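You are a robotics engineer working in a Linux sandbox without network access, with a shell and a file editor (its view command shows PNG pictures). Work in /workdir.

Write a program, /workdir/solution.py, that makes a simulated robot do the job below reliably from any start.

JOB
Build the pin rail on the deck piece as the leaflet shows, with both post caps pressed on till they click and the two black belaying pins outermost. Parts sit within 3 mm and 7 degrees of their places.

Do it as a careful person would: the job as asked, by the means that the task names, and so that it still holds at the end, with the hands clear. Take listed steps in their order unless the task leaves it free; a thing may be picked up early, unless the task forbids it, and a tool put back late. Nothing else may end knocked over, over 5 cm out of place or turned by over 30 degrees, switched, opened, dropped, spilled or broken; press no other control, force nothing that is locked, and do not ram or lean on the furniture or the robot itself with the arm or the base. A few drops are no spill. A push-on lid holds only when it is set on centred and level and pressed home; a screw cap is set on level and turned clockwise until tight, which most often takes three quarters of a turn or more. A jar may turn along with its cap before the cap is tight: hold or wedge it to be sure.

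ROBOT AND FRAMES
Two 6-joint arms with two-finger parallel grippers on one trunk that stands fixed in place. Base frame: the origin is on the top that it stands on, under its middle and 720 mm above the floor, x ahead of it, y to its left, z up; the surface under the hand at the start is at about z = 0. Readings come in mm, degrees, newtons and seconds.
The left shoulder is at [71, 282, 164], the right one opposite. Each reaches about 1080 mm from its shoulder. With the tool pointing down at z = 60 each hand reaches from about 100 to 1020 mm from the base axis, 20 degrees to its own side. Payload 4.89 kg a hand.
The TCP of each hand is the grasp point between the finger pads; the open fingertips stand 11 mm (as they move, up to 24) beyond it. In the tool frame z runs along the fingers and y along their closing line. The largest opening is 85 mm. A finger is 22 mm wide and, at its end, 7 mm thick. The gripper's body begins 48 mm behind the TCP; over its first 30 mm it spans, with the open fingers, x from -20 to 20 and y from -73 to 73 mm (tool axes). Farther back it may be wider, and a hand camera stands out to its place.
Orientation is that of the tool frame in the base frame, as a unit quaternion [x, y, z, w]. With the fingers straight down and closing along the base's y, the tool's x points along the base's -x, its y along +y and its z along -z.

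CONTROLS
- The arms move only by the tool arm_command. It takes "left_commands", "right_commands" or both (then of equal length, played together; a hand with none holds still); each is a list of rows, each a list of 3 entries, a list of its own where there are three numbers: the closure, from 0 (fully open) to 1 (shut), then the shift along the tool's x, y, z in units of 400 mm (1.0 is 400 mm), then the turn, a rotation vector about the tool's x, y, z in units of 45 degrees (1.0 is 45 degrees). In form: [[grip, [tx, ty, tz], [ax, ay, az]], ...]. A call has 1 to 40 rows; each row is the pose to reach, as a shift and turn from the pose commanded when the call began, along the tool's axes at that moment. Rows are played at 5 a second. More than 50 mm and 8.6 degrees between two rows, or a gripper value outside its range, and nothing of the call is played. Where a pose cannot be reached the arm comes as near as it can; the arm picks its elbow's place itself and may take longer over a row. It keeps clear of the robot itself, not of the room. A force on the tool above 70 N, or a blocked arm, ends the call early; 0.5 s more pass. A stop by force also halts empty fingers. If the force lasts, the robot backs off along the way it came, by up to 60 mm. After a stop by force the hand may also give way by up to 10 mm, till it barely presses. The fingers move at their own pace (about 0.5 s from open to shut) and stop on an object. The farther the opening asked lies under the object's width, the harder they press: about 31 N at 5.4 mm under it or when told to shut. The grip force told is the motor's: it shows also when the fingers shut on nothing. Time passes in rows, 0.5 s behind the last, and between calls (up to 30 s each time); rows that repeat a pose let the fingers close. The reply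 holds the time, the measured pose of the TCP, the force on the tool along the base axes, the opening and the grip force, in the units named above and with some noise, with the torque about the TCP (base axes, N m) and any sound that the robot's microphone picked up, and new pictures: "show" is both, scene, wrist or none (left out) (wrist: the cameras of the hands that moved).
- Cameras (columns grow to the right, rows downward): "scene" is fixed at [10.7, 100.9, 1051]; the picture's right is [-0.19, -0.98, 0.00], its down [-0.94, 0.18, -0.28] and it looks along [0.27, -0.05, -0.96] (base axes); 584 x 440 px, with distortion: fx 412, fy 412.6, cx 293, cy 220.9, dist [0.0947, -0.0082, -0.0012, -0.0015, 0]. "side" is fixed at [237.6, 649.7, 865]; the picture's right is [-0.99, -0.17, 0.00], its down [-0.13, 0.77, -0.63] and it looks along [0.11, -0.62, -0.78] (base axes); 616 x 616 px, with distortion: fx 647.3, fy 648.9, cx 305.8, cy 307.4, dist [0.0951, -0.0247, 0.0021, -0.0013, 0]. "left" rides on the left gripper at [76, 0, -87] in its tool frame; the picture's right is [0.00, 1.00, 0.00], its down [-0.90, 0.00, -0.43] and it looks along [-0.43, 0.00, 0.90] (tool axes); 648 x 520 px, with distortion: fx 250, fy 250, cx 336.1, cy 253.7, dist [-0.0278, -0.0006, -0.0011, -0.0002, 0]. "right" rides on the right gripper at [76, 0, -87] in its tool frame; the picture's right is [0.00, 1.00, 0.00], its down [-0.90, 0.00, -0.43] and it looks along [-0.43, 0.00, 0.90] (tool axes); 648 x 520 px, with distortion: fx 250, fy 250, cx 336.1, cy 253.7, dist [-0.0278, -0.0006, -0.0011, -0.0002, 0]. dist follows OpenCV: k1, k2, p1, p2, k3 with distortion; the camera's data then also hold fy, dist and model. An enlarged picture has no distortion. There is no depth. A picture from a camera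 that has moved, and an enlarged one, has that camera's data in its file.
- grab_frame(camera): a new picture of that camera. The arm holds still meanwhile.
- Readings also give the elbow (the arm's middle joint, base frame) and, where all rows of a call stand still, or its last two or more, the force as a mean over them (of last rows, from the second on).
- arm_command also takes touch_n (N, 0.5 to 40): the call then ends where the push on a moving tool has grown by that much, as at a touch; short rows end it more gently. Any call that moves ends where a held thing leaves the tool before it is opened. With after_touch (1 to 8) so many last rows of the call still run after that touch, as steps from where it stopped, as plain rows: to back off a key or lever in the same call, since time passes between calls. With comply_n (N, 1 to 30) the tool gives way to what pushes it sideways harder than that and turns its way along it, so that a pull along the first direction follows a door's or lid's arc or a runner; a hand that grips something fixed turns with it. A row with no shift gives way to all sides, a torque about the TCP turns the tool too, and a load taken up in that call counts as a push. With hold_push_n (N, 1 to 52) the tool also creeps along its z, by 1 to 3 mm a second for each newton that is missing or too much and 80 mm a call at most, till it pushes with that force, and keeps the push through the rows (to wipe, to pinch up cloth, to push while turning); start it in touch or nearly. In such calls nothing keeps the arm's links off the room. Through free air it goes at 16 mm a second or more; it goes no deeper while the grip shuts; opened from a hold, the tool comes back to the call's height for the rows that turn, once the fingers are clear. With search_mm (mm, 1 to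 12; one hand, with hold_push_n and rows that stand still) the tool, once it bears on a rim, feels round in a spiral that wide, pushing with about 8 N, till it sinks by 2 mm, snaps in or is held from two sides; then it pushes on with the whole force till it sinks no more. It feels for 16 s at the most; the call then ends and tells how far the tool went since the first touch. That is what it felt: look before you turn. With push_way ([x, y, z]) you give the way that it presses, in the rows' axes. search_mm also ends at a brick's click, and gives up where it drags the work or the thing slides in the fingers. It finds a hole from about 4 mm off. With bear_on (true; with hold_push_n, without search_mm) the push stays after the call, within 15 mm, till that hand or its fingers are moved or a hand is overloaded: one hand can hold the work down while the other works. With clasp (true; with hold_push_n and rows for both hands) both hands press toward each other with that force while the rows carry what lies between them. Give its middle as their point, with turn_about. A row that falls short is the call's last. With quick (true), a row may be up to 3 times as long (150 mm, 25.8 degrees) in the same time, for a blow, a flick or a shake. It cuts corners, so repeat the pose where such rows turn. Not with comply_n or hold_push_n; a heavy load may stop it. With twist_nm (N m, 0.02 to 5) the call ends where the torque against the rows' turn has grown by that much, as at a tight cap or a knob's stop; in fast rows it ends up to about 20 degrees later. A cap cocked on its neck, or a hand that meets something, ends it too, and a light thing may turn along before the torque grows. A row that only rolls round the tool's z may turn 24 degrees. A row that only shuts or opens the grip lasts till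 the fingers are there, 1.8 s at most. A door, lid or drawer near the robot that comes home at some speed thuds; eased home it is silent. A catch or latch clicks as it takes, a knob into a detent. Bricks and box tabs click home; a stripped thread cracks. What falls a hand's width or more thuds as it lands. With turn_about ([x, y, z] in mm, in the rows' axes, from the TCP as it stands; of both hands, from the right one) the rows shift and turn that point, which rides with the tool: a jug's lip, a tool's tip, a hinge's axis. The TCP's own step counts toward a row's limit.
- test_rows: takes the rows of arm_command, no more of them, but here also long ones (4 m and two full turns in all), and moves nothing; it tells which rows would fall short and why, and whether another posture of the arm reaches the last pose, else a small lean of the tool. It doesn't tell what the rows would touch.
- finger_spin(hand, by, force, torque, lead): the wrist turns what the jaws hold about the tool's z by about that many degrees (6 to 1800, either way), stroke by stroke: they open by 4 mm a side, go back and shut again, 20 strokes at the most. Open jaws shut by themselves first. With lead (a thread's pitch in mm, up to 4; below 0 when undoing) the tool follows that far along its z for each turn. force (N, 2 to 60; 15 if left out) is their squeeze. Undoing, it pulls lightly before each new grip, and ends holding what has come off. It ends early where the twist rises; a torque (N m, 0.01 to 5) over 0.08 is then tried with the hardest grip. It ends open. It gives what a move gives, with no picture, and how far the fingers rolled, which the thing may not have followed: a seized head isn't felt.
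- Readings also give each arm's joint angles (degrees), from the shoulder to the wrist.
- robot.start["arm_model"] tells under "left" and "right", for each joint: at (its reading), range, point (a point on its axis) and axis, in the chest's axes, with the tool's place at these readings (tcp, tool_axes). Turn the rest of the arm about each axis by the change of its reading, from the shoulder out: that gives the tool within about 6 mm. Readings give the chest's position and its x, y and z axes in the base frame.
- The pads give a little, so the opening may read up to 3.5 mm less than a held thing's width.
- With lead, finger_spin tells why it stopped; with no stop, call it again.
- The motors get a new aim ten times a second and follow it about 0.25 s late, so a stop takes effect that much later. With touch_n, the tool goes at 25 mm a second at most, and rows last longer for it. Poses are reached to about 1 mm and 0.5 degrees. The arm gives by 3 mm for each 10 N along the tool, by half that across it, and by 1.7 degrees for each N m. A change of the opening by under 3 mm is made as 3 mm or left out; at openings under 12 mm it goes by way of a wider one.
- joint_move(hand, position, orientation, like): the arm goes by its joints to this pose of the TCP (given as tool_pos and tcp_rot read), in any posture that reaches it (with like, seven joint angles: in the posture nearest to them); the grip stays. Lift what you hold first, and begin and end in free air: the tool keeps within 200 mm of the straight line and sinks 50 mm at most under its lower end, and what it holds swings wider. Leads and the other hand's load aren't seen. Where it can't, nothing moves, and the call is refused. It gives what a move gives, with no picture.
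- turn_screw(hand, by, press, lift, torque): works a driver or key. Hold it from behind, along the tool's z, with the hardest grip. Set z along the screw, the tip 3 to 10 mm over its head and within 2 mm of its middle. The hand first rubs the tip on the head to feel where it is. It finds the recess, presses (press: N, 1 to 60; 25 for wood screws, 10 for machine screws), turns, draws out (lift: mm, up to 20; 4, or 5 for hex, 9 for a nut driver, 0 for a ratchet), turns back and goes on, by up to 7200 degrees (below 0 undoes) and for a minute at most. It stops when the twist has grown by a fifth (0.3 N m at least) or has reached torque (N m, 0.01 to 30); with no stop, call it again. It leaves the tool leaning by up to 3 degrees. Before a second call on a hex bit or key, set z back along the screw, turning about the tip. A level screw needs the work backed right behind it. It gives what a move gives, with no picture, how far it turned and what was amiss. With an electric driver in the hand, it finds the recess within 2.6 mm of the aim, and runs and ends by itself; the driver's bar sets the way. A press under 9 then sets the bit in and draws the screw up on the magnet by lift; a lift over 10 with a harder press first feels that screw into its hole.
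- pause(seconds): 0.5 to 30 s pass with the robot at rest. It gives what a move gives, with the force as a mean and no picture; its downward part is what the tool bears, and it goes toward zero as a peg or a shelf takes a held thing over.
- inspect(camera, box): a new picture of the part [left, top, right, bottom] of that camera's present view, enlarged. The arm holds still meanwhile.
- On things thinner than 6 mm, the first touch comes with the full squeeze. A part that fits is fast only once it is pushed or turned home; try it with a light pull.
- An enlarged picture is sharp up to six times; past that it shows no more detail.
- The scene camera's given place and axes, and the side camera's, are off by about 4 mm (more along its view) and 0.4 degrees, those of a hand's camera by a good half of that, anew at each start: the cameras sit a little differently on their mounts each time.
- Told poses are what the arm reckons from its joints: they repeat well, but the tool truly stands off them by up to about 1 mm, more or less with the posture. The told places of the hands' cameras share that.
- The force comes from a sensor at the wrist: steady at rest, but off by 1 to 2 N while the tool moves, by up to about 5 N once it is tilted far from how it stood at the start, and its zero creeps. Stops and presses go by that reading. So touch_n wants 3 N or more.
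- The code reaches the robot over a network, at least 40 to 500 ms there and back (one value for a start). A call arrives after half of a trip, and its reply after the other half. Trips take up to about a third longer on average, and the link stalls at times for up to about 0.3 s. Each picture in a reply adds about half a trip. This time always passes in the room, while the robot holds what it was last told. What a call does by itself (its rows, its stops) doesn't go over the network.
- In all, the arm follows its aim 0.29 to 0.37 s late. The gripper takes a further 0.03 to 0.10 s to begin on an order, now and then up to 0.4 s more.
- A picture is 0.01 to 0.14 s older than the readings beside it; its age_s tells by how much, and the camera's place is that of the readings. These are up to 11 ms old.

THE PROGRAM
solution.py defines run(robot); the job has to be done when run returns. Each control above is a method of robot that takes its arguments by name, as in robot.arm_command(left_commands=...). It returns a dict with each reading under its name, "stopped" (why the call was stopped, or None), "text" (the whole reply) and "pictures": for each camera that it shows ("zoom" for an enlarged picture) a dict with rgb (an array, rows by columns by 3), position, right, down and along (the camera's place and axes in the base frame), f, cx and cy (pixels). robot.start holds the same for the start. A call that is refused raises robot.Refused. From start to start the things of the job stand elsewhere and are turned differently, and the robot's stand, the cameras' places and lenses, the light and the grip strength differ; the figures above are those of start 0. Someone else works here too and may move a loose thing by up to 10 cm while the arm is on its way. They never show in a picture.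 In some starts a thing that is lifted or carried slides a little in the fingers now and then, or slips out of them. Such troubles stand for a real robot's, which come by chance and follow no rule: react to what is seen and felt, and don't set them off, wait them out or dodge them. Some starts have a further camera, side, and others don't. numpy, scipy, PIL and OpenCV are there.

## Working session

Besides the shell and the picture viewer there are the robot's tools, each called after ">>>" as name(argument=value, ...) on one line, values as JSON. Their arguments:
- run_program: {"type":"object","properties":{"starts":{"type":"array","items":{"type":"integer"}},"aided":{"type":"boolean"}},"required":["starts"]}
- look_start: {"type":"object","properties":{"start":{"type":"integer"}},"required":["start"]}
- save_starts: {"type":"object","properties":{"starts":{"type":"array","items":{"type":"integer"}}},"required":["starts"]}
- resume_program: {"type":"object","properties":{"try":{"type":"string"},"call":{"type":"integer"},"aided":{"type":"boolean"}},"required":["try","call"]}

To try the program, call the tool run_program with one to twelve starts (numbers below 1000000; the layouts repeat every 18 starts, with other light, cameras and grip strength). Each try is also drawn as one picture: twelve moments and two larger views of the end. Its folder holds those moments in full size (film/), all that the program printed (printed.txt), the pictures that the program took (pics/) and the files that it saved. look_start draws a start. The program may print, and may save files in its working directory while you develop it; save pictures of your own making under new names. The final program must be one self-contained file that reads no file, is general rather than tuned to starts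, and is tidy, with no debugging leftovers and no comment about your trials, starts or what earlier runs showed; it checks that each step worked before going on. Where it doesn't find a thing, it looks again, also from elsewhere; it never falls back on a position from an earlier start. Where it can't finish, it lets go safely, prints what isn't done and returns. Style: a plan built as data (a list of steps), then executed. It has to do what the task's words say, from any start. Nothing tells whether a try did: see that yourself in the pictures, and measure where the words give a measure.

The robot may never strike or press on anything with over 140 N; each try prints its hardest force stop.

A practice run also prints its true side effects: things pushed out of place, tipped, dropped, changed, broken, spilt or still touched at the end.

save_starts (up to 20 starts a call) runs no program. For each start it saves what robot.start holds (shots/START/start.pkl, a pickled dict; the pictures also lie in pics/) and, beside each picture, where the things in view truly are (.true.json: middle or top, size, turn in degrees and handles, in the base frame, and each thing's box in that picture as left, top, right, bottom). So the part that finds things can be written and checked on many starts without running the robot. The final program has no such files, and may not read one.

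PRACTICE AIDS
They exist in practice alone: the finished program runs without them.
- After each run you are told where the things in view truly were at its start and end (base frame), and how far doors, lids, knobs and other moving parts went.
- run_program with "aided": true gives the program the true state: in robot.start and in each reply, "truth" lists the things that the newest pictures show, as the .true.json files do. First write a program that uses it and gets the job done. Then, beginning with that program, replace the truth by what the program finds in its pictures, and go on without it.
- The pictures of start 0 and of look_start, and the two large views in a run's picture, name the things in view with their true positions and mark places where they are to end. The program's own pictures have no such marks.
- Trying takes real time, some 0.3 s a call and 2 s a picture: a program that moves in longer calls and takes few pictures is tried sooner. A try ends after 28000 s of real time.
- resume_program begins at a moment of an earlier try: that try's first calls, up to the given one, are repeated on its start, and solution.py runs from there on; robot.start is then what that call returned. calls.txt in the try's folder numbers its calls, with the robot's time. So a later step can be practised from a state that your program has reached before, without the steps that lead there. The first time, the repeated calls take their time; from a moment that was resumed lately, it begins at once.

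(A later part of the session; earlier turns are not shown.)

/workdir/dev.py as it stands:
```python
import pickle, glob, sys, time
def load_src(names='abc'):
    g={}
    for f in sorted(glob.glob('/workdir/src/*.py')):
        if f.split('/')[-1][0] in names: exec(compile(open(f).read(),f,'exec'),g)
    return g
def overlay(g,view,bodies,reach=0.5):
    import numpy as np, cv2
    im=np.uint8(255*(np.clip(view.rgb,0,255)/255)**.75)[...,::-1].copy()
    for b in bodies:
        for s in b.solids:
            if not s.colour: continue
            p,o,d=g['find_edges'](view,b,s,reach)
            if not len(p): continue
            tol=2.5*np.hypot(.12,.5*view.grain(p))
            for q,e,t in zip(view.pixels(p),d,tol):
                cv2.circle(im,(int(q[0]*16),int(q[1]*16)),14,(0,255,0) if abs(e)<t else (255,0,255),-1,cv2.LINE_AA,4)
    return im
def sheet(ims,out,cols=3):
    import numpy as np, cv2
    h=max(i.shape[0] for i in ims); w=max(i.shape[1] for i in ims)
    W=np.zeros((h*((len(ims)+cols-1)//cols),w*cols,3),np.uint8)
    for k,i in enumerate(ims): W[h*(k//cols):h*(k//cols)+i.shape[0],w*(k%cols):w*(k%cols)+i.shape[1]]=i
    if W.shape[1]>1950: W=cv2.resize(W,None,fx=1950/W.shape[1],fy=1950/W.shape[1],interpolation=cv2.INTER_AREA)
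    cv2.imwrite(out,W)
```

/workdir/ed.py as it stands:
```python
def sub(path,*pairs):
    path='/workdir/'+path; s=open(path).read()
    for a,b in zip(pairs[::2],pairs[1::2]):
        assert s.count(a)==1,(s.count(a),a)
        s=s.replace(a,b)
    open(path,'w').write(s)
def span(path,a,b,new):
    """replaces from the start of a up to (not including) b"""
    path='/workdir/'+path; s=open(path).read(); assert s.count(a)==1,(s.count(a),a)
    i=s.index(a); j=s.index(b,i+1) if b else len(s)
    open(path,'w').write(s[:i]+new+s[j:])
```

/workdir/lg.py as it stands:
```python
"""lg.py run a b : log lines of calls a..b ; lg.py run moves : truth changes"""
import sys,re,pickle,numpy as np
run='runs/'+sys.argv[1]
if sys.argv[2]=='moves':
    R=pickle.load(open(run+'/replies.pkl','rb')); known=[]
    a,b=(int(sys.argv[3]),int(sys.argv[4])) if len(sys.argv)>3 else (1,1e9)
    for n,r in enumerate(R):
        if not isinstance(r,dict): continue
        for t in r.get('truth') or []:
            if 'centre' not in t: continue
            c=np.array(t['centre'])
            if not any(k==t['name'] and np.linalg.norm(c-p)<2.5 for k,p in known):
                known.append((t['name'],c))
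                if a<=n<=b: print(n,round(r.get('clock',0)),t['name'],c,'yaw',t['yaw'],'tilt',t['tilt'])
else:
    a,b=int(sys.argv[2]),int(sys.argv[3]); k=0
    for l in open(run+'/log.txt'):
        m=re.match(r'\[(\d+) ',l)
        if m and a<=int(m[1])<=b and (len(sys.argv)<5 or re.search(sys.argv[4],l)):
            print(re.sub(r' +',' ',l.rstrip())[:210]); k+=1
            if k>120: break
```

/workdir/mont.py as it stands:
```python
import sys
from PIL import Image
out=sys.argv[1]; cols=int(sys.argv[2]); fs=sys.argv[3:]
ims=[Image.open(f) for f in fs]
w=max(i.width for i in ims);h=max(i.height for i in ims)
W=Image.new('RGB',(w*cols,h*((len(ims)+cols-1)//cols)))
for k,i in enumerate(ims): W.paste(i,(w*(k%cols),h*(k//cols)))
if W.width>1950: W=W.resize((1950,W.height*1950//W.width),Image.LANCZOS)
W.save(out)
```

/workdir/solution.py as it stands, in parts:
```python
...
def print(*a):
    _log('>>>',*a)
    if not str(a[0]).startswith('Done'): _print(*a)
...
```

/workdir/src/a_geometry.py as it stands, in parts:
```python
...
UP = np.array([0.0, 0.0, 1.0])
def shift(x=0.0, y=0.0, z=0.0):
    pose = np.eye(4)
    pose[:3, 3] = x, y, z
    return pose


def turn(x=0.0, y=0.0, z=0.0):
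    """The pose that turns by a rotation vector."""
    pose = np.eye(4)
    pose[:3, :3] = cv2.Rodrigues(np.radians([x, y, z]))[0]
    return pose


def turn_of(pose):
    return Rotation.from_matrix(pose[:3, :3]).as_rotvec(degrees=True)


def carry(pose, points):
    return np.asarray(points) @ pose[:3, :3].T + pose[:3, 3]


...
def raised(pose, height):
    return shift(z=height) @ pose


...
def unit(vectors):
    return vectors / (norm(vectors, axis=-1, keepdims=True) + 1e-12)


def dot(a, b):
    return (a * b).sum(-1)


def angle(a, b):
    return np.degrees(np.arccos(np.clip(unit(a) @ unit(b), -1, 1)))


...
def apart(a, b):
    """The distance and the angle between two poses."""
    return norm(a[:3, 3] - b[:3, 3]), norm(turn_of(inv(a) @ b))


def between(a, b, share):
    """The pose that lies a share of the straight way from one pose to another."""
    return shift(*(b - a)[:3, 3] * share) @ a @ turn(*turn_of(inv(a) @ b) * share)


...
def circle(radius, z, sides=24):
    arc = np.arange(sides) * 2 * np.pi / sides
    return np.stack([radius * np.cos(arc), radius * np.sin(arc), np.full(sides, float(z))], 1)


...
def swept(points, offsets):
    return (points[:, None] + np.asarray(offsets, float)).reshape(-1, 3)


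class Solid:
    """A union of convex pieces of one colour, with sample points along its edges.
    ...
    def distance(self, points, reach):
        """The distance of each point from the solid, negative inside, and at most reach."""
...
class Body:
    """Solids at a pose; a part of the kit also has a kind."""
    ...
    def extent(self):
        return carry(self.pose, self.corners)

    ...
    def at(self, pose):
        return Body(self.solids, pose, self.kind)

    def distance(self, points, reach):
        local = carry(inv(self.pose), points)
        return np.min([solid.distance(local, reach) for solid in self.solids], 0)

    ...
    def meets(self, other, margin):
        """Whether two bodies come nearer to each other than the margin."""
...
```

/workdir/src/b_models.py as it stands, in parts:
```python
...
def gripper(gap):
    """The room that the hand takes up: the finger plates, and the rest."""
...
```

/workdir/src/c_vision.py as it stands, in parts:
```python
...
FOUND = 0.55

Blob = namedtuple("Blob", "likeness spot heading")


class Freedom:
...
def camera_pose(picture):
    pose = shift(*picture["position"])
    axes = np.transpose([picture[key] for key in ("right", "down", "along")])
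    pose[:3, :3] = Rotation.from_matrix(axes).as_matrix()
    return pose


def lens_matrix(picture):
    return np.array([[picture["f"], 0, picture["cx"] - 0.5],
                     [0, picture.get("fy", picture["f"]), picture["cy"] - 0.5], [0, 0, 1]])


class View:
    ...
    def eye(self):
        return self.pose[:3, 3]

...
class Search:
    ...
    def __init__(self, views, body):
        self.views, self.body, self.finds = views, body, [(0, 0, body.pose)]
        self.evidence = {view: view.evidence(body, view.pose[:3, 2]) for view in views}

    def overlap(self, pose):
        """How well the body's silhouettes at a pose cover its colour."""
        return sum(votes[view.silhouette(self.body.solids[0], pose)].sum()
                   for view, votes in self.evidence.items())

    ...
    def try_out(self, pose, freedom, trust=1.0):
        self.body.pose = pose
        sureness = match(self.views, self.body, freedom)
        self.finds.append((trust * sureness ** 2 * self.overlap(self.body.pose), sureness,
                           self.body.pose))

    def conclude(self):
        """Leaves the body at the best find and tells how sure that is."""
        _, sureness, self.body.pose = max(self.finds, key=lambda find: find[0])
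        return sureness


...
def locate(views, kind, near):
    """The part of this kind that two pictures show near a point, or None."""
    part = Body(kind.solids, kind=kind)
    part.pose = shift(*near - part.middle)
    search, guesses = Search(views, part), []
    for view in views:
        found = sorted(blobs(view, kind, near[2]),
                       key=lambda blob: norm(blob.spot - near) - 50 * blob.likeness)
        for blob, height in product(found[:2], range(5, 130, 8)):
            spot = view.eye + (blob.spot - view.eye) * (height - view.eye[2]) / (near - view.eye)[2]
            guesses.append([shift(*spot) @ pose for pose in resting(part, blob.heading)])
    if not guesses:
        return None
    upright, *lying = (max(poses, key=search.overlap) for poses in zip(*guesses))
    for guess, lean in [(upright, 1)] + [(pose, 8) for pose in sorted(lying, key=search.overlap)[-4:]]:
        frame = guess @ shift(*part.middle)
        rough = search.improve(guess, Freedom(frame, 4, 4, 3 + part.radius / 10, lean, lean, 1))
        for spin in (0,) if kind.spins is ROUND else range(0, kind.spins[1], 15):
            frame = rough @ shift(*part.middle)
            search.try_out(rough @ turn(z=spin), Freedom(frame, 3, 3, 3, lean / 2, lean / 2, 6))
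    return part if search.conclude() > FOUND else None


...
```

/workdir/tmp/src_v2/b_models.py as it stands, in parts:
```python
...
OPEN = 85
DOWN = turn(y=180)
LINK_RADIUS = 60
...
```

View /workdir/start0/pics/000_side.png

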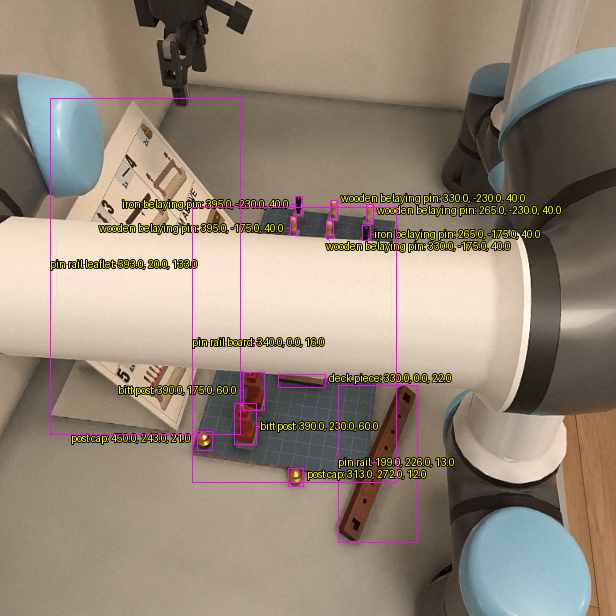

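```bash
cd /workdir && cat tmp/t_locate.py tmp/t_scene.py tmp/park.py; ls runs | head -60; grep -c . runs/013_start3/log.txt; grep '>>>' runs/013_start3/log.txt | head -40
```

```text
import sys; sys.path.insert(0,'/workdir')
from offl import *
import re
g=load_src('abc'); globals().update({k:v for k,v in g.items() if not k.startswith('__')})
np.set_printoptions(precision=1,suppress=True,linewidth=200)
K={k.name:k for k in (POST,RAIL,CAP,WOODEN_PIN,BLACK_PIN)}; TN={'post':'bitt post','rail':'pin rail','cap':'post cap','wooden pin':'wooden belaying pin','black pin':'iron belaying pin'}
ims=[]; E={}
for run in sorted(sum([glob.glob('runs/'+p) for p in sys.argv[1:]],[])):
    V=list(load_views(g,run,['locate'])); nears={int(m[1]):np.array(m[2].split(),float) for m in re.finditer(r'\[(\d+) \d+s\] locate [a-z ]+\[([^\]]*)\]',open(run+'/log.txt').read())}
    seen=[]
    for a,b in zip(V[::2],V[1::2]):
        k=K[' '.join(a.tag.split()[1:-1])]; near=nears[b.n]
        if any(norm(a.eye-x)<15 and norm(b.eye-y)<15 for x,y in seen): continue
        seen.append((a.eye,b.eye))
        t=time.time(); p=locate([a,b],k,near); t=time.time()-t
        T=[x for x in a.truth+b.truth if x['name']==TN[k.name] and all(norm(q.centre-x['centre'])>5 for q in a.parts)]
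        T=T and min(T,key=lambda x:norm(x['centre']-(p.centre if p else near)))
        if p and T:
            e=p.centre-T['centre']; q=match([a,b],p.at(p.pose),Freedom(p.pose,.1,.1,.1,.1,.1,.1),FINE)
            tilt=angle(p.pose[:3,0 if k is RAIL else 2],UP); dt=min(abs(tilt-T['tilt']),abs(180-tilt-T['tilt'])) if k is RAIL else tilt-T['tilt']
            E.setdefault(k.name,[]).append([*e,dt,q*10,t]); bad=norm(e)>2.2 or abs(dt)>5
        else: bad=bool(p) or bool(T and norm(T['centre']-near)<60)
        if bad: print(run[5:],b.n,k.name,near,(e,round(dt),round(q,2)) if p and T else (p and p.centre),T and (T['centre'],T['tilt'])); ims+=[overlay(g,v,[p] if p else []) for v in (a,b)]
for k,e in E.items(): print(k,len(e),'mean',np.mean(e,0),'sd',np.std(e,0),'min q',np.min(e,0)[4].round(1))
if ims: sheet(ims[:12],'tmp/m.jpg',4)
import sys; sys.path.insert(0,'/workdir')
from dev import *
import json,os
g=load_src(); globals().update(g)
np.set_printoptions(precision=1,suppress=True,linewidth=200); ims=[]
for s in sorted(map(int,os.listdir('shots'))):
    st=pickle.load(open(f'shots/{s}/start.pkl','rb')); tr={t['name']:t for f in glob.glob(f'shots/{s}/pics/*.true.json') for t in json.load(open(f))['things']}
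    bc=np.array(tr['bitt post']['centre'][:2])-(50,230)
    t=time.time(); v=View(st['pictures']['scene']); B=find_board(v); res=[]
    for flip in(0,180):
        board=Body(BOARD,B@turn(z=flip)); deck=Body(DECK,board.pose@DECK_ON_BOARD); v.read_palette(deck); f=Freedom(board.pose,10,10,.1,.1,.1,3)
        q=fit([(v,board),(v,deck)],{board:f,deck:f},(15,10,5,2)); res.append((q,board))
    (q,board),(q2,_)=res
    sc,Lf=find_leaflet(v,board); l=tr['pin rail leaflet']
    print(s,st['pictures']['left']['rgb'].shape,st['pictures']['left']['f'],bc,f'{q:.2f} {q2:.2f}',board.pose[:2,3]-bc,turn_of(board.pose)[2:],f'leaf {sc:.3f}',Lf[:2,3]-l['centre'][:2]-(board.pose[:2,3]-bc),turn_of(Lf)[2:]-l['yaw']-90,l['size'],f'{time.time()-t:.1f}s')
    if s<6:
        im=cv2.resize(overlay(g,v,[]),None,fx=3,fy=3,interpolation=cv2.INTER_CUBIC)
        for P,c in((Lf,(0,0,255)),(shift(*(l['centre'][:2]+board.pose[:2,3]-bc))@turn(z=l['yaw']+90),(0,255,0))):
            px=v.pixels(carry(P,SHEET))*3+1; cv2.polylines(im,[np.int32(px)],True,c,1)
        c=px.mean(0).astype(int); ims.append(im[max(0,c[1]-300):c[1]+300,max(0,c[0]-350):c[0]+350])
sheet(ims,'tmp/leaf.png')
import sys; sys.path.insert(0,'/workdir')
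from offl import *
g=load_src('abcdef'); globals().update({k:v for k,v in g.items() if k[0]!='_'})
np.set_printoptions(precision=0,suppress=True,linewidth=150)
class R: pass
for s in range(18):
    r=R(); r.start=pickle.load(open(f'shots/{s}/start.pkl','rb'))
    a=Arm(r,'right'); out=[]
    for y in (-305,-340,-380):
        j=a.solve(shift(540,y,370)@DOWN); out.append(a.links(j)[:,1].min())
    print(s,a.pose[:3,3],a.links(a.joints)[:,1].min().round(),np.array(out))
print(a.bones(j))
002_start5
003_start6
004_start11
005_start14
005_start17
005_start4
005_start9
006_start11
007_start11
007_start9
008_start9
009_start9
010_start9
011_start9
012_start0
012_start1
012_start2
012_start3
012_start4
012_start5
013_start0
013_start1
013_start14
013_start3
013_start4
013_start5
013_start6
013_start7
014_start5
015_start5
016_start5
017_start5
479
[53 93s] >>> Done: set the right post
[72 128s] >>> Done: set the left post
[81 146s] >>> Trouble with 'lay the rail': the rail slipped out of the fingers
[110 201s] >>> Done: lay the rail
[131 241s] >>> Done: set the right cap
[156 291s] >>> Done: set the left cap
[166 310s] >>> Done: press the right cap
[176 329s] >>> Done: press the left cap
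[199 376s] >>> Done: set a black pin in hole 1
[218 416s] >>> Trouble with 'set a wooden pin in hole 2': the hand has no room to seat the wooden pin as it is held
[261 507s] >>> Done: set a wooden pin in hole 2
[284 552s] >>> Done: set a wooden pin in hole 3
[330 620s] >>> Done: set a wooden pin in hole 4
[339 629s] >>> Trouble with 'set a wooden pin in hole 5': the wooden pin lies where no hand can take it
[392 755s] >>> Done: set a wooden pin in hole 5
[415 801s] >>> Done: set a black pin in hole 6
[419 814s] >>> The pin rail is built.
```

```bash
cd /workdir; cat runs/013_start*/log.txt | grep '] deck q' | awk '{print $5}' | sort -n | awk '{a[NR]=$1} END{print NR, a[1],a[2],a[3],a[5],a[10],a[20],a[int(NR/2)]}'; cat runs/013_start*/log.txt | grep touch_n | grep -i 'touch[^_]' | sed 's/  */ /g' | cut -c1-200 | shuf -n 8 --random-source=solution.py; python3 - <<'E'
import pickle
s=pickle.load(open('shots/0/start.pkl','rb')); print(s['arm_model']['left']['range'])
import json; print(json.load(open('shots/0/pics/000_side.true.json'))['things'][:4])
E
python3 lg.py 013_start4 170 200 | head -50; grep -h 'test ' runs/013_start*/log.txt | cut -d']' -f2- | cut -c1-170 | sed 's/[0-9]\+/N/g' | sort | uniq -c | sort -rn | head
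```

```text
313 0.43 0.63 0.67 0.68 0.73 0.76 0.93
[[-170.0, 170.0], [-95.0, 112.0], [0.0, 0.0], [2.0, 164.0], [-66.0, 273.0], [-170.0, 170.0], [-175.0, 175.0]]
[{'name': 'bitt post', 'centre': [390.0, 175.0, 60.0], 'size': [22.0, 22.0, 102.0], 'yaw': -90.0, 'tilt': 0, 'foot_top_z': [9.0, 111.0], 'box': [243, 372, 264, 410]}, {'name': 'bitt post', 'centre': [390.0, 230.0, 60.0], 'size': [22.0, 22.0, 102.0], 'yaw': -90.0, 'tilt': 0, 'foot_top_z': [9.0, 111.0], 'box': [234, 403, 256, 444]}, {'name': 'pin rail', 'centre': [199.0, 226.0, 13.0], 'size': [240.0, 26.0, 14.0], 'yaw': -105.0, 'tilt': 34, 'foot_top_z': [0.0, 26.0], 'box': [338, 385, 417, 542]}, {'name': 'iron belaying pin', 'centre': [395.0, -230.0, 40.0], 'size': [12.0, 12.0, 61.0], 'yaw': -90.0, 'tilt': 0, 'foot_top_z': [9.0, 70.0], 'box': [295, 196, 302, 214]}]
[170 270s] cmd left 6 [329.7, 103.5, 191.4] F [0.2, -0.1, 0.8] gap 29.2
[171 270s] deck q 0.97 [-0.23 -0.31 0.04] [ 0.21 -0.06 0.05] now [330.21 -0.37] 0.22
[171 270s] misfit shows_seated cap [0.3 1.41] q 0.96
[171 270s] >>> Done: set the left cap
[173 274s] cmd left 11 [330.8, -104.3, 208.3] F [-0.1, -0.1, 1.0] gap 40.4
[174 274s] deck q 0.99 [-0.06 -0.28 0.29] [0.23 0.2 0. ] now [329.83 -0.29] 0.23
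[174 274s] misfit shows_seated cap [0.12 0.62] q 0.96
[175 276s] cmd left 6 [331.0, -104.2, 187.5] F [0.7, -0.2, 0.8] gap 0.0
[176 277s] cmd left 3 [330.3, -104.5, 170.7] F [0.8, 0.1, 0.6] gap 0.0
[177 279s] cmd left 7 {'touch_n': 4} [330.1, -104.8, 163.2] F [0.4, -0.5, 1.9] gap 0.0 stopped in row 7 (left hand): the force on the tool changed by as much
[178 282s] cmd left 10 {'hold_push_n': 30} [331.1, -106.1, 161.5] F [-1.3, 1.8, 29.5] gap 0.0 heard: snap
[179 284s] cmd left 6 [330.0, -104.8, 188.3] F [0.1, 0.1, 0.6] gap 0.0
[180 286s] cmd left 6 [330.2, -104.7, 206.7] F [0.0, -0.1, 0.4] gap 40.0
[181 286s] deck q 1.00 [ 0.24 -0.02 0.11] [-0.03 0.17 -0.03] now [329.86 -0.34] 0.2
[181 286s] misfit shows_seated cap [ 0.09 -0.52] q 0.96
[181 286s] >>> Done: press the right cap
[183 289s] cmd left 11 [329.4, 103.7, 206.8] F [1.1, -0.5, 0.6] gap 40.0
[184 289s] deck q 0.96 [0.1 0. 0. ] [-0.04 -0.14 0.02] now [330.23 -0.4 ] 0.22
[184 289s] misfit shows_seated cap [0.5 1.24] q 0.93
[185 292s] cmd left 6 [329.8, 103.4, 187.5] F [0.2, -0.5, 1.1] gap 0.0
[186 293s] cmd left 3 [329.7, 103.0, 170.4] F [0.5, -0.2, 1.1] gap 0.0
[187 295s] cmd left 6 {'touch_n': 4} [330.1, 102.8, 163.3] F [0.2, 0.2, 1.6] gap 0.0 stopped in row 6 (left hand): the force on the tool changed by as much
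[188 298s] cmd left 10 {'hold_push_n': 30} [331.6, 102.1, 161.5] F [-0.9, 2.0, 30.8] gap 0.0 heard: snap
[189 300s] cmd left 6 [330.2, 103.2, 189.8] F [0.8, 0.2, -0.1] gap 0.0
[190 302s] cmd left 6 [329.8, 103.2, 207.7] F [0.3, 0.3, 0.5] gap 40.0
[191 302s] deck q 0.99 [-0. -0.3 -0.2] [ 0.17 -0.13 0. ] now [330.44 -0.43] 0.22
[191 302s] misfit shows_seated cap [0.41 0.07] q 0.95
[191 302s] >>> Done: press the left cap
[193 302s] GRIP set a black pin in hole 1 0.1s left tool [ 265. -175.2 70.1] z[-0. -0. -1.] x[-1. -0. 0.] grip [-0. 0. 61.3] z[ 0. 0. -1.] x[-1. 0. -0.] 12 32
[194 306s] cmd left 15 [264.7, -175.3, 130.1] F [1.1, 0.2, 0.5] gap 32.0
[195 306s] track black pin q 0.93 fill 1.00 [ 265.4 -175.1 39.3] err [ 0.4 -0.1 -0.7] inhand [ -0.59 0.41 120.92] [ -0.12 -0.05 -57.3 ]
[196 308s] cmd left 2 [265.4, -174.6, 125.9] F [0.4, 0.0, 0.7] gap 32.0
[197 310s] cmd left 11 {'touch_n': 5} [265.8, -174.9, 76.0] F [-0.1, -0.2, 0.5] gap 32.0
[198 312s] cmd left 4 {'touch_n': 4} [265.6, -175.2, 70.8] F [0.8, -0.5, 0.4] gap 32.0
[199 314s] cmd left 3 [265.6, -175.2, 71.0] F [0.7, -0.6, 1.6] gap 11.6
[200 316s] cmd left 6 [266.0, -175.4, 110.9] F [0.4, -0.3, -0.1] gap 11.6
     17     test left hand would fall short: row N, N (row N: the arm would meet the other arm; short by N.N mm and N.N degrees; no clear posture reaches the last pose from here
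     14     test right hand would fall short: row N, N (row N: the arm would meet the robot's body; short by N.N mm and N.N degrees; no clear posture reaches the last pose from 
     13     test right hand would fall short: row N, N, N (row N: the arm would meet the robot's body; short by N.N mm and N.N degrees; another posture of the arm reaches th
     12     test right hand would fall short: row N, N, N, N, N, N (row N: joint N at its end (N is at the shoulder); short by N.N mm and N.N degrees; another posture of
      6     test right hand would fall short: row N, N, N, N, N, N (row N: joint N at its end (N is at the shoulder); short by N.N mm and N.N degrees; no clear posture r
      6     test left hand would fall short: row N (row N: the arm would meet the robot's body; short by N.N mm and N.N degrees; no clear posture reaches the last pose from here
      4     test right hand would fall short: row N (row N: the arm would meet the other arm; short by N.N mm and N.N degrees; no clear posture reaches the last pose from here; 
      3     test right hand would fall short: row N, N (row N: the arm would meet the other arm; short by N.N mm and N.N degrees; no clear posture reaches the last pose from he
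      3     test left hand would fall short: row N, N, N, N, N, N (row N: joint N at its end (N is at the shoulder); short by N.N mm and N.N degrees; another posture of t
      3     test left hand would fall short: row N, N (row N: the arm would meet the other arm; short by N.N mm and N.N degrees; another posture of the arm reaches the last pos
```

```bash
cd /workdir && ls runs/006_start11/pics | head -40; ls runs/013_start4 | grep -v '^o' ; ls runs/013_start4/film
```

```text
000_left.json
000_left.png
000_right.json
000_right.png
000_scene.json
000_scene.png
000_side.json
000_side.png
003_left.json
003_left.png
004_zoom.json
004_zoom.png
008_left.json
008_left.png
009_zoom.json
009_zoom.png
010_zoom.json
010_zoom.png
016_left.json
016_left.png
018_zoom.json
018_zoom.png
025_right.json
025_right.png
027_zoom.json
027_zoom.png
028_zoom.json
028_zoom.png
029_zoom.json
029_zoom.png
031_zoom.json
031_zoom.png
033_zoom.json
033_zoom.png
034_zoom.json
034_zoom.png
044_left.json
044_left.png
045_zoom.json
045_zoom.png
calls.txt
film
film.png
log.txt
pics
printed.txt
replies.pkl
samples.pkl
solution.py
00_0s.png
01_22s.png
02_48s.png
03_79s.png
04_104s.png
05_131s.png
06_174s.png
07_226s.png
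08_289s.png
09_361s.png
10_448s.png
11_541s.png
```

```bash
cd /workdir && python3 mont.py tmp/m.jpg 3 runs/006_start11/pics/{003_left,008_left,016_left,025_right,044_left,045_zoom}.png
```

```text
(no output)
```

View /workdir/tmp/m.jpg

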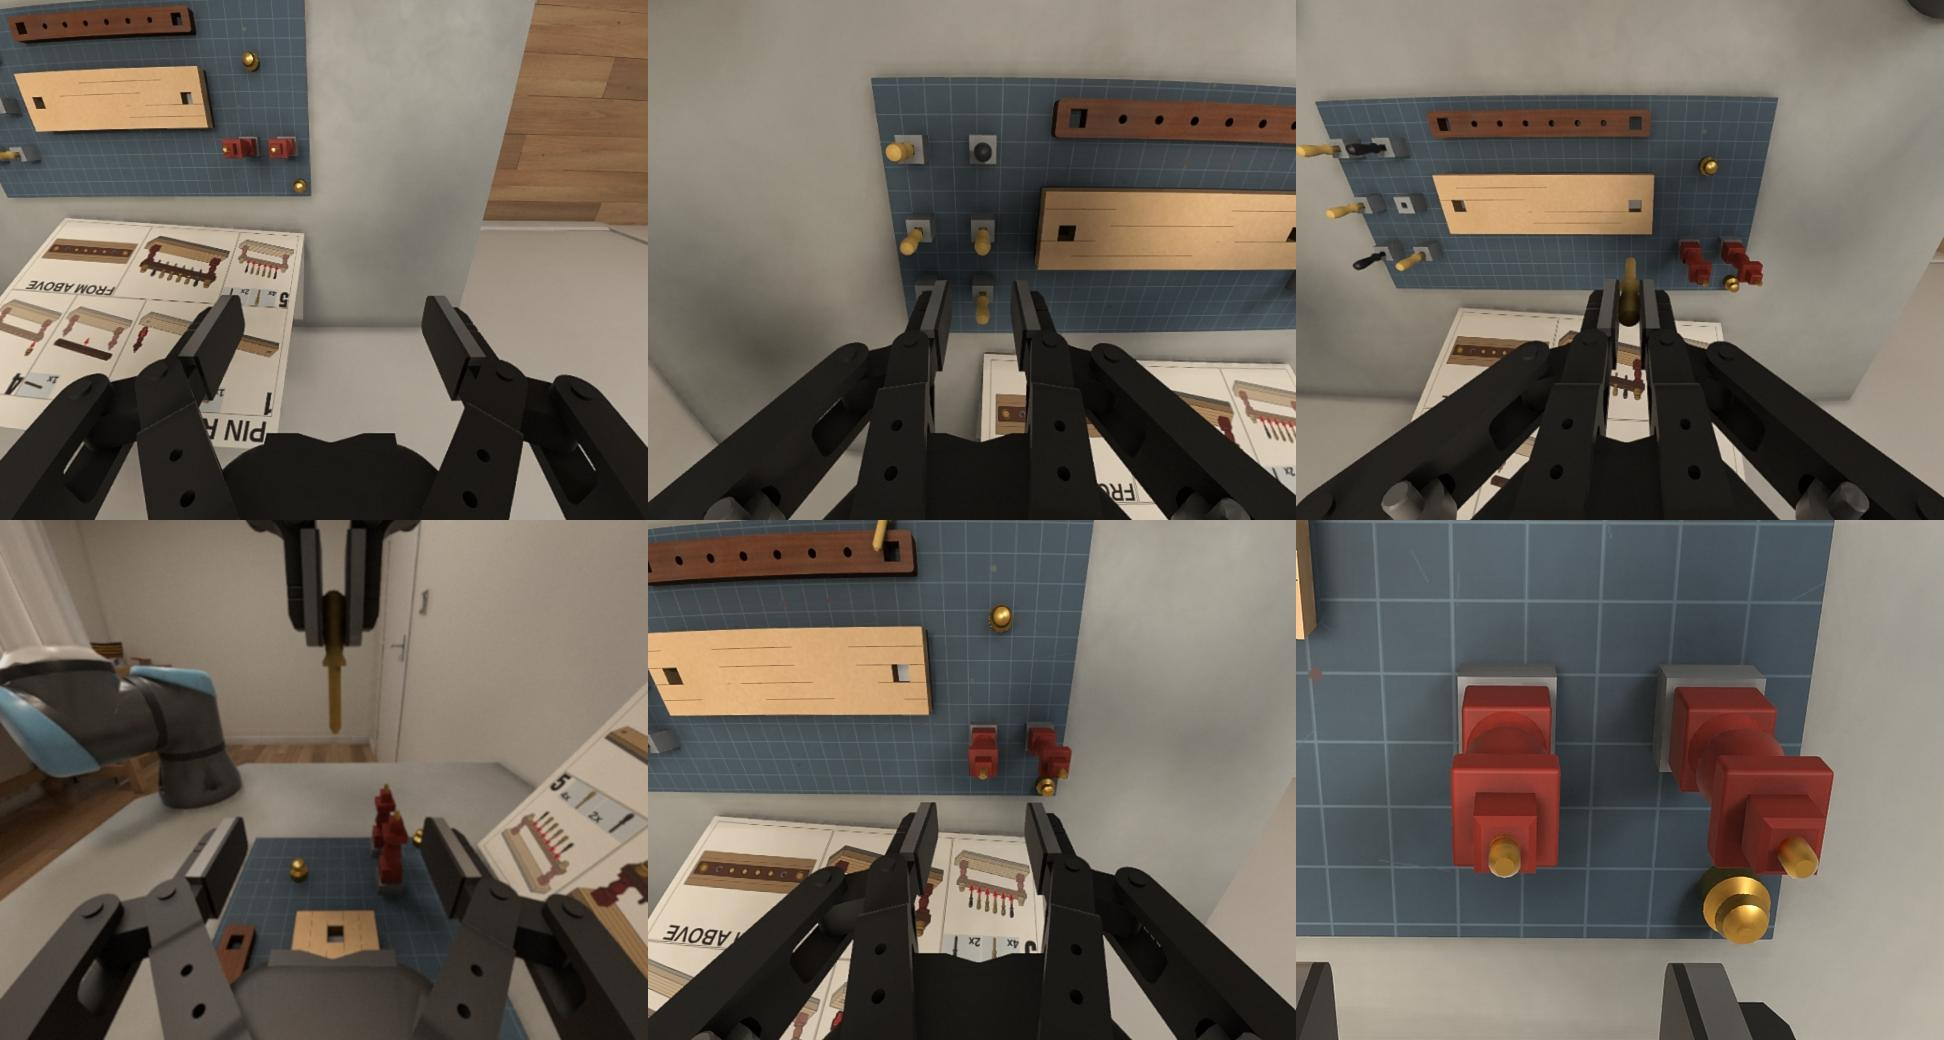

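```bash
cd /workdir && python3 - <<'E'
from ed import *
sub('src/c_vision.py','''    return part if search.conclude() > FOUND else None
''','''    search.finds = [find for find in search.finds if angle(find.pose[:3, 2], UP) < 135]
    return part if search.conclude() > FOUND and part.extent[:, 2].min() > -6 else None
''',
'''Blob = namedtuple("Blob", "likeness spot heading")
''','''Blob = namedtuple("Blob", "likeness spot heading")
Find = namedtuple("Find", "merit sureness pose")
''',
'''[(0, 0, body.pose)]''','''[Find(0, 0, body.pose)]''',
'''        self.finds.append((trust * sureness ** 2 * self.overlap(self.body.pose), sureness,
                           self.body.pose))
''','''        merit = trust * sureness ** 2 * self.overlap(self.body.pose)
        self.finds.append(Find(merit, sureness, self.body.pose))
''','key=lambda find: find[0])','key=lambda find: find.merit)')
E
cat > src/d_arm.py <<'E'
# ---------------------------------------------------------------- the arms

LEVELS = (160, 220, 285, 110, 70)


class Trouble(Exception):
    """A move or a check did not go as planned."""


def stride(start, goal):
    """The length of a move, with a turn counted as the shift that takes as long."""
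    return max(np.divide(apart(start, goal), (1, 0.15)))


def line(start, goal, pace=40.0):
    """The poses of the rows that lead straight to a goal, at most pace mm apart."""
    count = int(stride(start, goal) / pace) + 1
    return [between(start, goal, (k + 1) / count) for k in range(count)]


def lean_of(pose):
    return angle(pose[:3, 2], -UP)


def lean_cost(lean):
    return lean / 15 + (lean / 45) ** 2


def hand_fits(pose, gap, margin, things):
    plates, rest = (Body([solid], pose) for solid in gripper(gap))
    return not any(body.meets(thing, margin + more)
                   for body, more in ((plates, 0), (rest, 1.5)) for thing in things)


class Linkage:
    """Where an arm's links are for a pose of its tool."""

    def __init__(self, start, name, pose):
        model = start["arm_model"][name]
        chest = shift(*start["chest position"])
        chest[:3, :3] = np.transpose(start["chest axes"])
        self.pivots = carry(chest, model["point"])
        self.axes = unit(np.array(model["axis"])) @ chest[:3, :3].T
        self.limits = 0.98 * np.transpose(model["range"])
        self.first_joints, self.first_pose = np.array(model["at"]), pose

    def forward(self, joints):
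        """The tool's pose, and a point and the axis of each joint."""
        pose, pivots, axes = np.eye(4), [], []
        for pivot, axis, change in zip(self.pivots, self.axes, joints - self.first_joints):
            pivots.append(carry(pose, pivot))
            axes.append(pose[:3, :3] @ axis)
            pose = pose @ shift(*pivot) @ turn(*axis * change) @ shift(*-pivot)
        return pose @ self.first_pose, np.array(pivots), np.array(axes)

    def solve(self, pose):
        """The joint angles that reach a pose with the elbow up, or None."""
        joints = self.first_joints.copy()
        for _ in range(30):
            tool, pivots, axes = self.forward(joints)
            error = np.r_[(pose[:3, 3] - tool[:3, 3]) / 8, turn_of(pose @ inv(tool))]
            if norm(error) < 0.01:
                joints[6] = (joints[6] + 180) % 360 - 180
                inside = (joints >= self.limits[0]) & (joints <= self.limits[1])
                return joints if inside.all() and joints[3] > 20 and 25 < joints[5] < 155 else None
            rates = np.hstack([np.radians(np.cross(axes, tool[:3, 3] - pivots)) / 8, axes])
            step = rates @ np.linalg.solve(rates.T @ rates + 1e-3 * np.eye(6), error)
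            joints += step * min(1, 25 / abs(step[:6]).max())
        return None

    def bones(self, joints):
        """The corners of the line along the links, from the foot to the flange."""
        tool, pivots, _ = self.forward(joints)
        across = unit(pivots[1] - pivots[0])
        elbow = pivots[3] + across * dot(pivots[1] - pivots[3], across)
        return np.array([pivots[0] * (1, 1, 0), *pivots[:2], elbow, *pivots[3:],
                         carry(tool, (0, 0, -190))])

    def balls(self, joints):
        """The middles of balls that cover the links, eight to each bone."""
        bones = self.bones(joints)
        return np.concatenate(np.linspace(bones[:-1], bones[1:], 8, axis=1))

    def bodies(self, joints, pose, gap):
        """The links and the hand as things that are in the way."""
        bones = self.bones(joints)
        ball = np.vstack([circle(40, z, 6) for z in (-40, 40)] + [circle(58, 0, 6)])
        links = Solid([swept(ball, pair) for pair in zip(bones, bones[1:])], None, 500)
        return [Body([links]), Body(gripper(gap), pose)]

    def fits(self, pose, gap, margin, things):
        """Whether the hand and the links keep clear of things, and of the arm's own foot."""
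        joints = self.solve(pose) if hand_fits(pose, gap, margin, things) else None
        if joints is None:
            return False
        balls = self.balls(joints)
        pairs = [(Body(gripper(gap), pose), balls[:16])] + [(thing, balls[8:]) for thing in things]
        return all(body.distance(near, LINK_RADIUS).min() >= LINK_RADIUS for body, near in pairs)

    def sweep(self, start, goal, pace):
        """The poses of the rows that turn the joints evenly from one pose to another, if any."""
        ends = self.solve(start), self.solve(goal)
        if ends[0] is None or ends[1] is None:
            return []
        poses = [self.forward(joints)[0] for joints in np.linspace(*ends, 9)]
        count = int(8 * max(map(stride, poses, poses[1:])) / pace) + 2
        return [self.forward(joints)[0] for joints in np.linspace(*ends, count)]

    def strain(self, pose):
        """How awkward a pose is: leant, turned, too near or far, or on the other arm's side."""
        foot = self.pivots[0, :2]
        return (lean_cost(lean_of(pose)) + angle(pose[:3, 1], DOWN[:3, 1]) / 120
                + abs(norm(pose[:2, 3] - foot) - 520) / 300
                + max(0, -np.sign(foot[1]) * pose[1, 3] - 60) / 100)


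class Arm:
    """An arm with its hand and its camera, and what it holds."""

    def __init__(self, robot, name):
        self.robot, self.name = robot, name
        self.read(robot.start)
        self.linkage = Linkage(robot.start, name, self.pose)
        self.aim, self.opening = self.pose, OPEN
        self.load = self.hold = None
        self.clicks = 0
        self.frame = robot.start["pictures"][name]
        self.camera = inv(self.pose) @ camera_pose(self.frame)
        self.mount, self.tan = np.eye(4), None

    def call(self, control, **arguments):
        try:
            return control(**arguments)
        except self.robot.Refused as refusal:
            raise Trouble(f"the robot refused: {refusal}") from refusal

    def read(self, reply):
        self.pose = shift(*reply[f"{self.name}_tool_pos"])
        self.pose[:3, :3] = Rotation.from_quat(reply[f"{self.name}_tcp_rot"]).as_matrix()
        self.gap = reply[f"{self.name}_finger_gap"]
        self.joints = np.array(reply[f"{self.name}_joint angles"])

    def bodies(self):
        return self.linkage.bodies(self.joints, self.pose, max(round(self.gap) - 2, 0))

    def rows(self, poses):
        """The command for poses; its turns run on past a half turn."""
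        rows, turned = [], np.zeros(3)
        for step in (inv(self.aim) @ pose for pose in poses):
            ways = turn_of(step) - np.outer((0, 360), unit(turn_of(step)))
            turned = ways[norm(ways - turned, axis=1).argmin()]
            rows.append([1 - self.opening / OPEN, (step[:3, 3] / 400).tolist(),
                         (turned / 45).tolist()])
        return {f"{self.name}_commands": rows}

    # Finding ways

    def can_follow(self, poses):
        """Whether the robot says that it can take the tool through poses."""
        some = poses[::-(len(poses) // 30 + 1)][::-1]
        return "fall short" not in self.call(self.robot.test_rows, **self.rows(some))["text"]

    def reaches(self, *poses):
        """Whether the robot says that it can come down on these poses in turn."""
        start, goal = (raised(pose, max(0, 220 - pose[2, 3])) for pose in (self.pose, poses[0]))
        way = self.linkage.sweep(start, goal, 150)
        return bool(way) and self.can_follow(way + list(poses))

    def passes(self, poses, margin, things):
        """Whether the arm and its load keep clear of things at all of these poses."""
        gap = round(self.gap) if self.load else self.opening
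        for pose in poses:
            if not self.linkage.fits(pose, gap, margin, things):
                return False
            if self.load:
                load = self.load.at(pose @ self.hold)
                balls = self.linkage.balls(self.linkage.solve(pose))
                if (load.distance(balls, LINK_RADIUS).min() < LINK_RADIUS
                        or any(load.meets(thing, margin) for thing in things)):
                    return False
        return True

    def climb(self, pose, level, pace, things):
        """The poses that rise to a level, straight up or else back along the tool, if any."""
        corners = Body(gripper(0), pose).extent
        if self.load:
            corners = np.vstack([corners, self.load.at(pose @ self.hold).extent])
        rise = max(0, level - corners[:, 2].min())
        for back in (0, 40, 80):
            bend = pose @ shift(z=-back)
            poses = line(pose, bend, pace) + line(bend, raised(bend, rise), pace)
            if self.passes(poses[1:] if rise else [], -1, things):
                return poses
        return []

    def routes(self, goal, things):
        """Free ways that go up, across and down to a goal; a load goes low and slowly."""
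        levels, pace = (sorted(LEVELS), 20) if self.load else (LEVELS, 40)
        midway = (self.aim + goal)[:2, 3] / 2
        detours = [[], [shift(*midway, 320) @ DOWN], [shift(380, midway[1] / 2, 360) @ DOWN]]
        for margin, detour, level in product((10, 3), detours, levels):
            up, down = (self.climb(end, level, 0.75 * pace, things) for end in (self.aim, goal))
            stops = up[-1:] + detour + down[-1:]
            legs = [self.linkage.sweep(*ends, pace) for ends in zip(stops, stops[1:])]
            if up and down and all(legs) and self.passes(sum(legs, [])[1:-1], margin, things):
                yield up + sum(legs, []) + down[::-1]

    # Moving

    def reckon_aim(self, poses, touched):
        """Works out the pose that the robot now aims at, since the next rows count from it."""
        aims = poses[-1:]
        if touched:
            aims = [aim for ends in zip([self.aim] + poses, poses) for aim in line(*ends, 0.5)]
        aim = min(aims, key=lambda aim: norm((aim - self.pose)[:3, 3]))
        self.aim = between(aim, self.pose, 0.4 if max(apart(aim, self.pose)) < 1.5 else 1)

    def play(self, poses, **options):
        """Moves through poses and tells if it touched; without options it has to arrive."""
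        length = 40 if options else 26
        for first in range(0, len(poses), length):
            piece = poses[first:first + length]
            reply = self.call(self.robot.arm_command, **self.rows(piece), **options)
            touched = bool(options and reply["stopped"])
            self.read(reply)
            self.reckon_aim(piece, touched)
            self.clicks += "snap" in str(reply.get("heard"))
            if self.load:
                self.load.pose = self.pose @ self.hold
                if self.gap < 2.5 or "left the" in (reply["stopped"] or ""):
                    raise Trouble(f"the {self.load.kind.name} slipped out of the fingers")
            if touched:
                return True
            if not options and (reply["stopped"] or apart(self.pose, piece[-1])[0] > 25):
                raise Trouble(f"the {self.name} arm did not arrive ({reply['stopped']})")
        return False

    def move(self, goal, pace=40.0, **options):
        return self.play(line(self.aim, goal, pace) + [goal], **options)

    def go(self, goal, things):
        """Moves to a goal by a way that is free of things and of the robot itself."""
        route = next(filter(self.can_follow, islice(self.routes(goal, things), 8)), None)
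        if route is None:
            raise Trouble(f"the {self.name} hand finds no free way")
        self.play(route + [goal])

    def settle(self, goal, points):
        """Moves until points that ride with the hand are within 0.4 mm of their goals."""
        points = carry(inv(self.pose), points)
        for _ in range(3):
            self.play(line(self.aim, raised(goal, 3), 10) + [goal] * 2)
            if abs(carry(self.pose, points) - carry(goal, points))[:, :2].max() < 0.4:
                return

    def grip(self, opening):
        self.opening = opening
        self.play([self.aim] * 3)

    def picture(self, points):
        """An enlarged picture that takes in these points."""
        seen = carry(inv(self.pose @ self.camera @ self.mount), points)
        rays = np.clip(seen / np.maximum(seen[:, 2:], 1), (-2, -2, 1), (2, 2, 1))
        pixels = cv2.projectPoints(rays, np.zeros(3), np.zeros(3), lens_matrix(self.frame),
                                   np.asarray(self.frame.get("dist", np.zeros(5)), float))[0][:, 0]
        size = np.array(self.frame["rgb"].shape[1::-1])
        low, high = np.clip([pixels.min(0), pixels.max(0)], 0, size)
        half = size * np.clip(((high - low) / size).max(), 1 / 6, 0.9) / 2
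        middle = np.clip((low + high) / 2, half, size - half)
        window = np.r_[middle - half, middle + half].astype(int).tolist()
        picture = self.call(self.robot.inspect, camera=self.name, box=window)["pictures"]["zoom"]
        self.pose = camera_pose(picture) @ inv(self.camera)
        return picture


E
time python3 tmp/t_locate.py '013_start*' 012_start2 012_start5 2>&1 | tail -30
```

```text
013_start14 25 cap [201. 331.  20.] (array([ 0.1, -0.1, -2.3]), 1, np.float64(0.88)) ([201.0, 334.0, 12.0], 0)
013_start5 696 wooden pin [401.  12.  20.] (array([-2.2,  1.3,  7.3]), -6, np.float64(0.83)) ([331.0, -8.0, 117.0], 6)
rail 13 mean [-0.4 -0.1 -0.4  0.8  9.9  2.8] sd [0.5 0.3 0.5 0.8 0.1 0.1] min q 9.5
cap 23 mean [-0.  -0.1 -1.4 -0.1  8.9  0.8] sd [0.4 0.5 0.6 1.1 0.4 0.1] min q 8.2
wooden pin 5 mean [-0.3  0.6  1.6 -1.   9.5  0.8] sd [1.  0.4 2.9 2.5 0.6 0.2] min q 8.3
post 4 mean [-0.  -0.2 -0.8  0.2  9.4  2.6] sd [0.6 0.4 0.3 0.2 0.2 0.2] min q 9.2
black pin 2 mean [0.  0.1 0.3 0.5 9.7 0.8] sd [0.2 0.1 0.3 0.  0.1 0. ] min q 9.6
real	1m20.211s
user	1m27.223s
sys	0m1.311s
```

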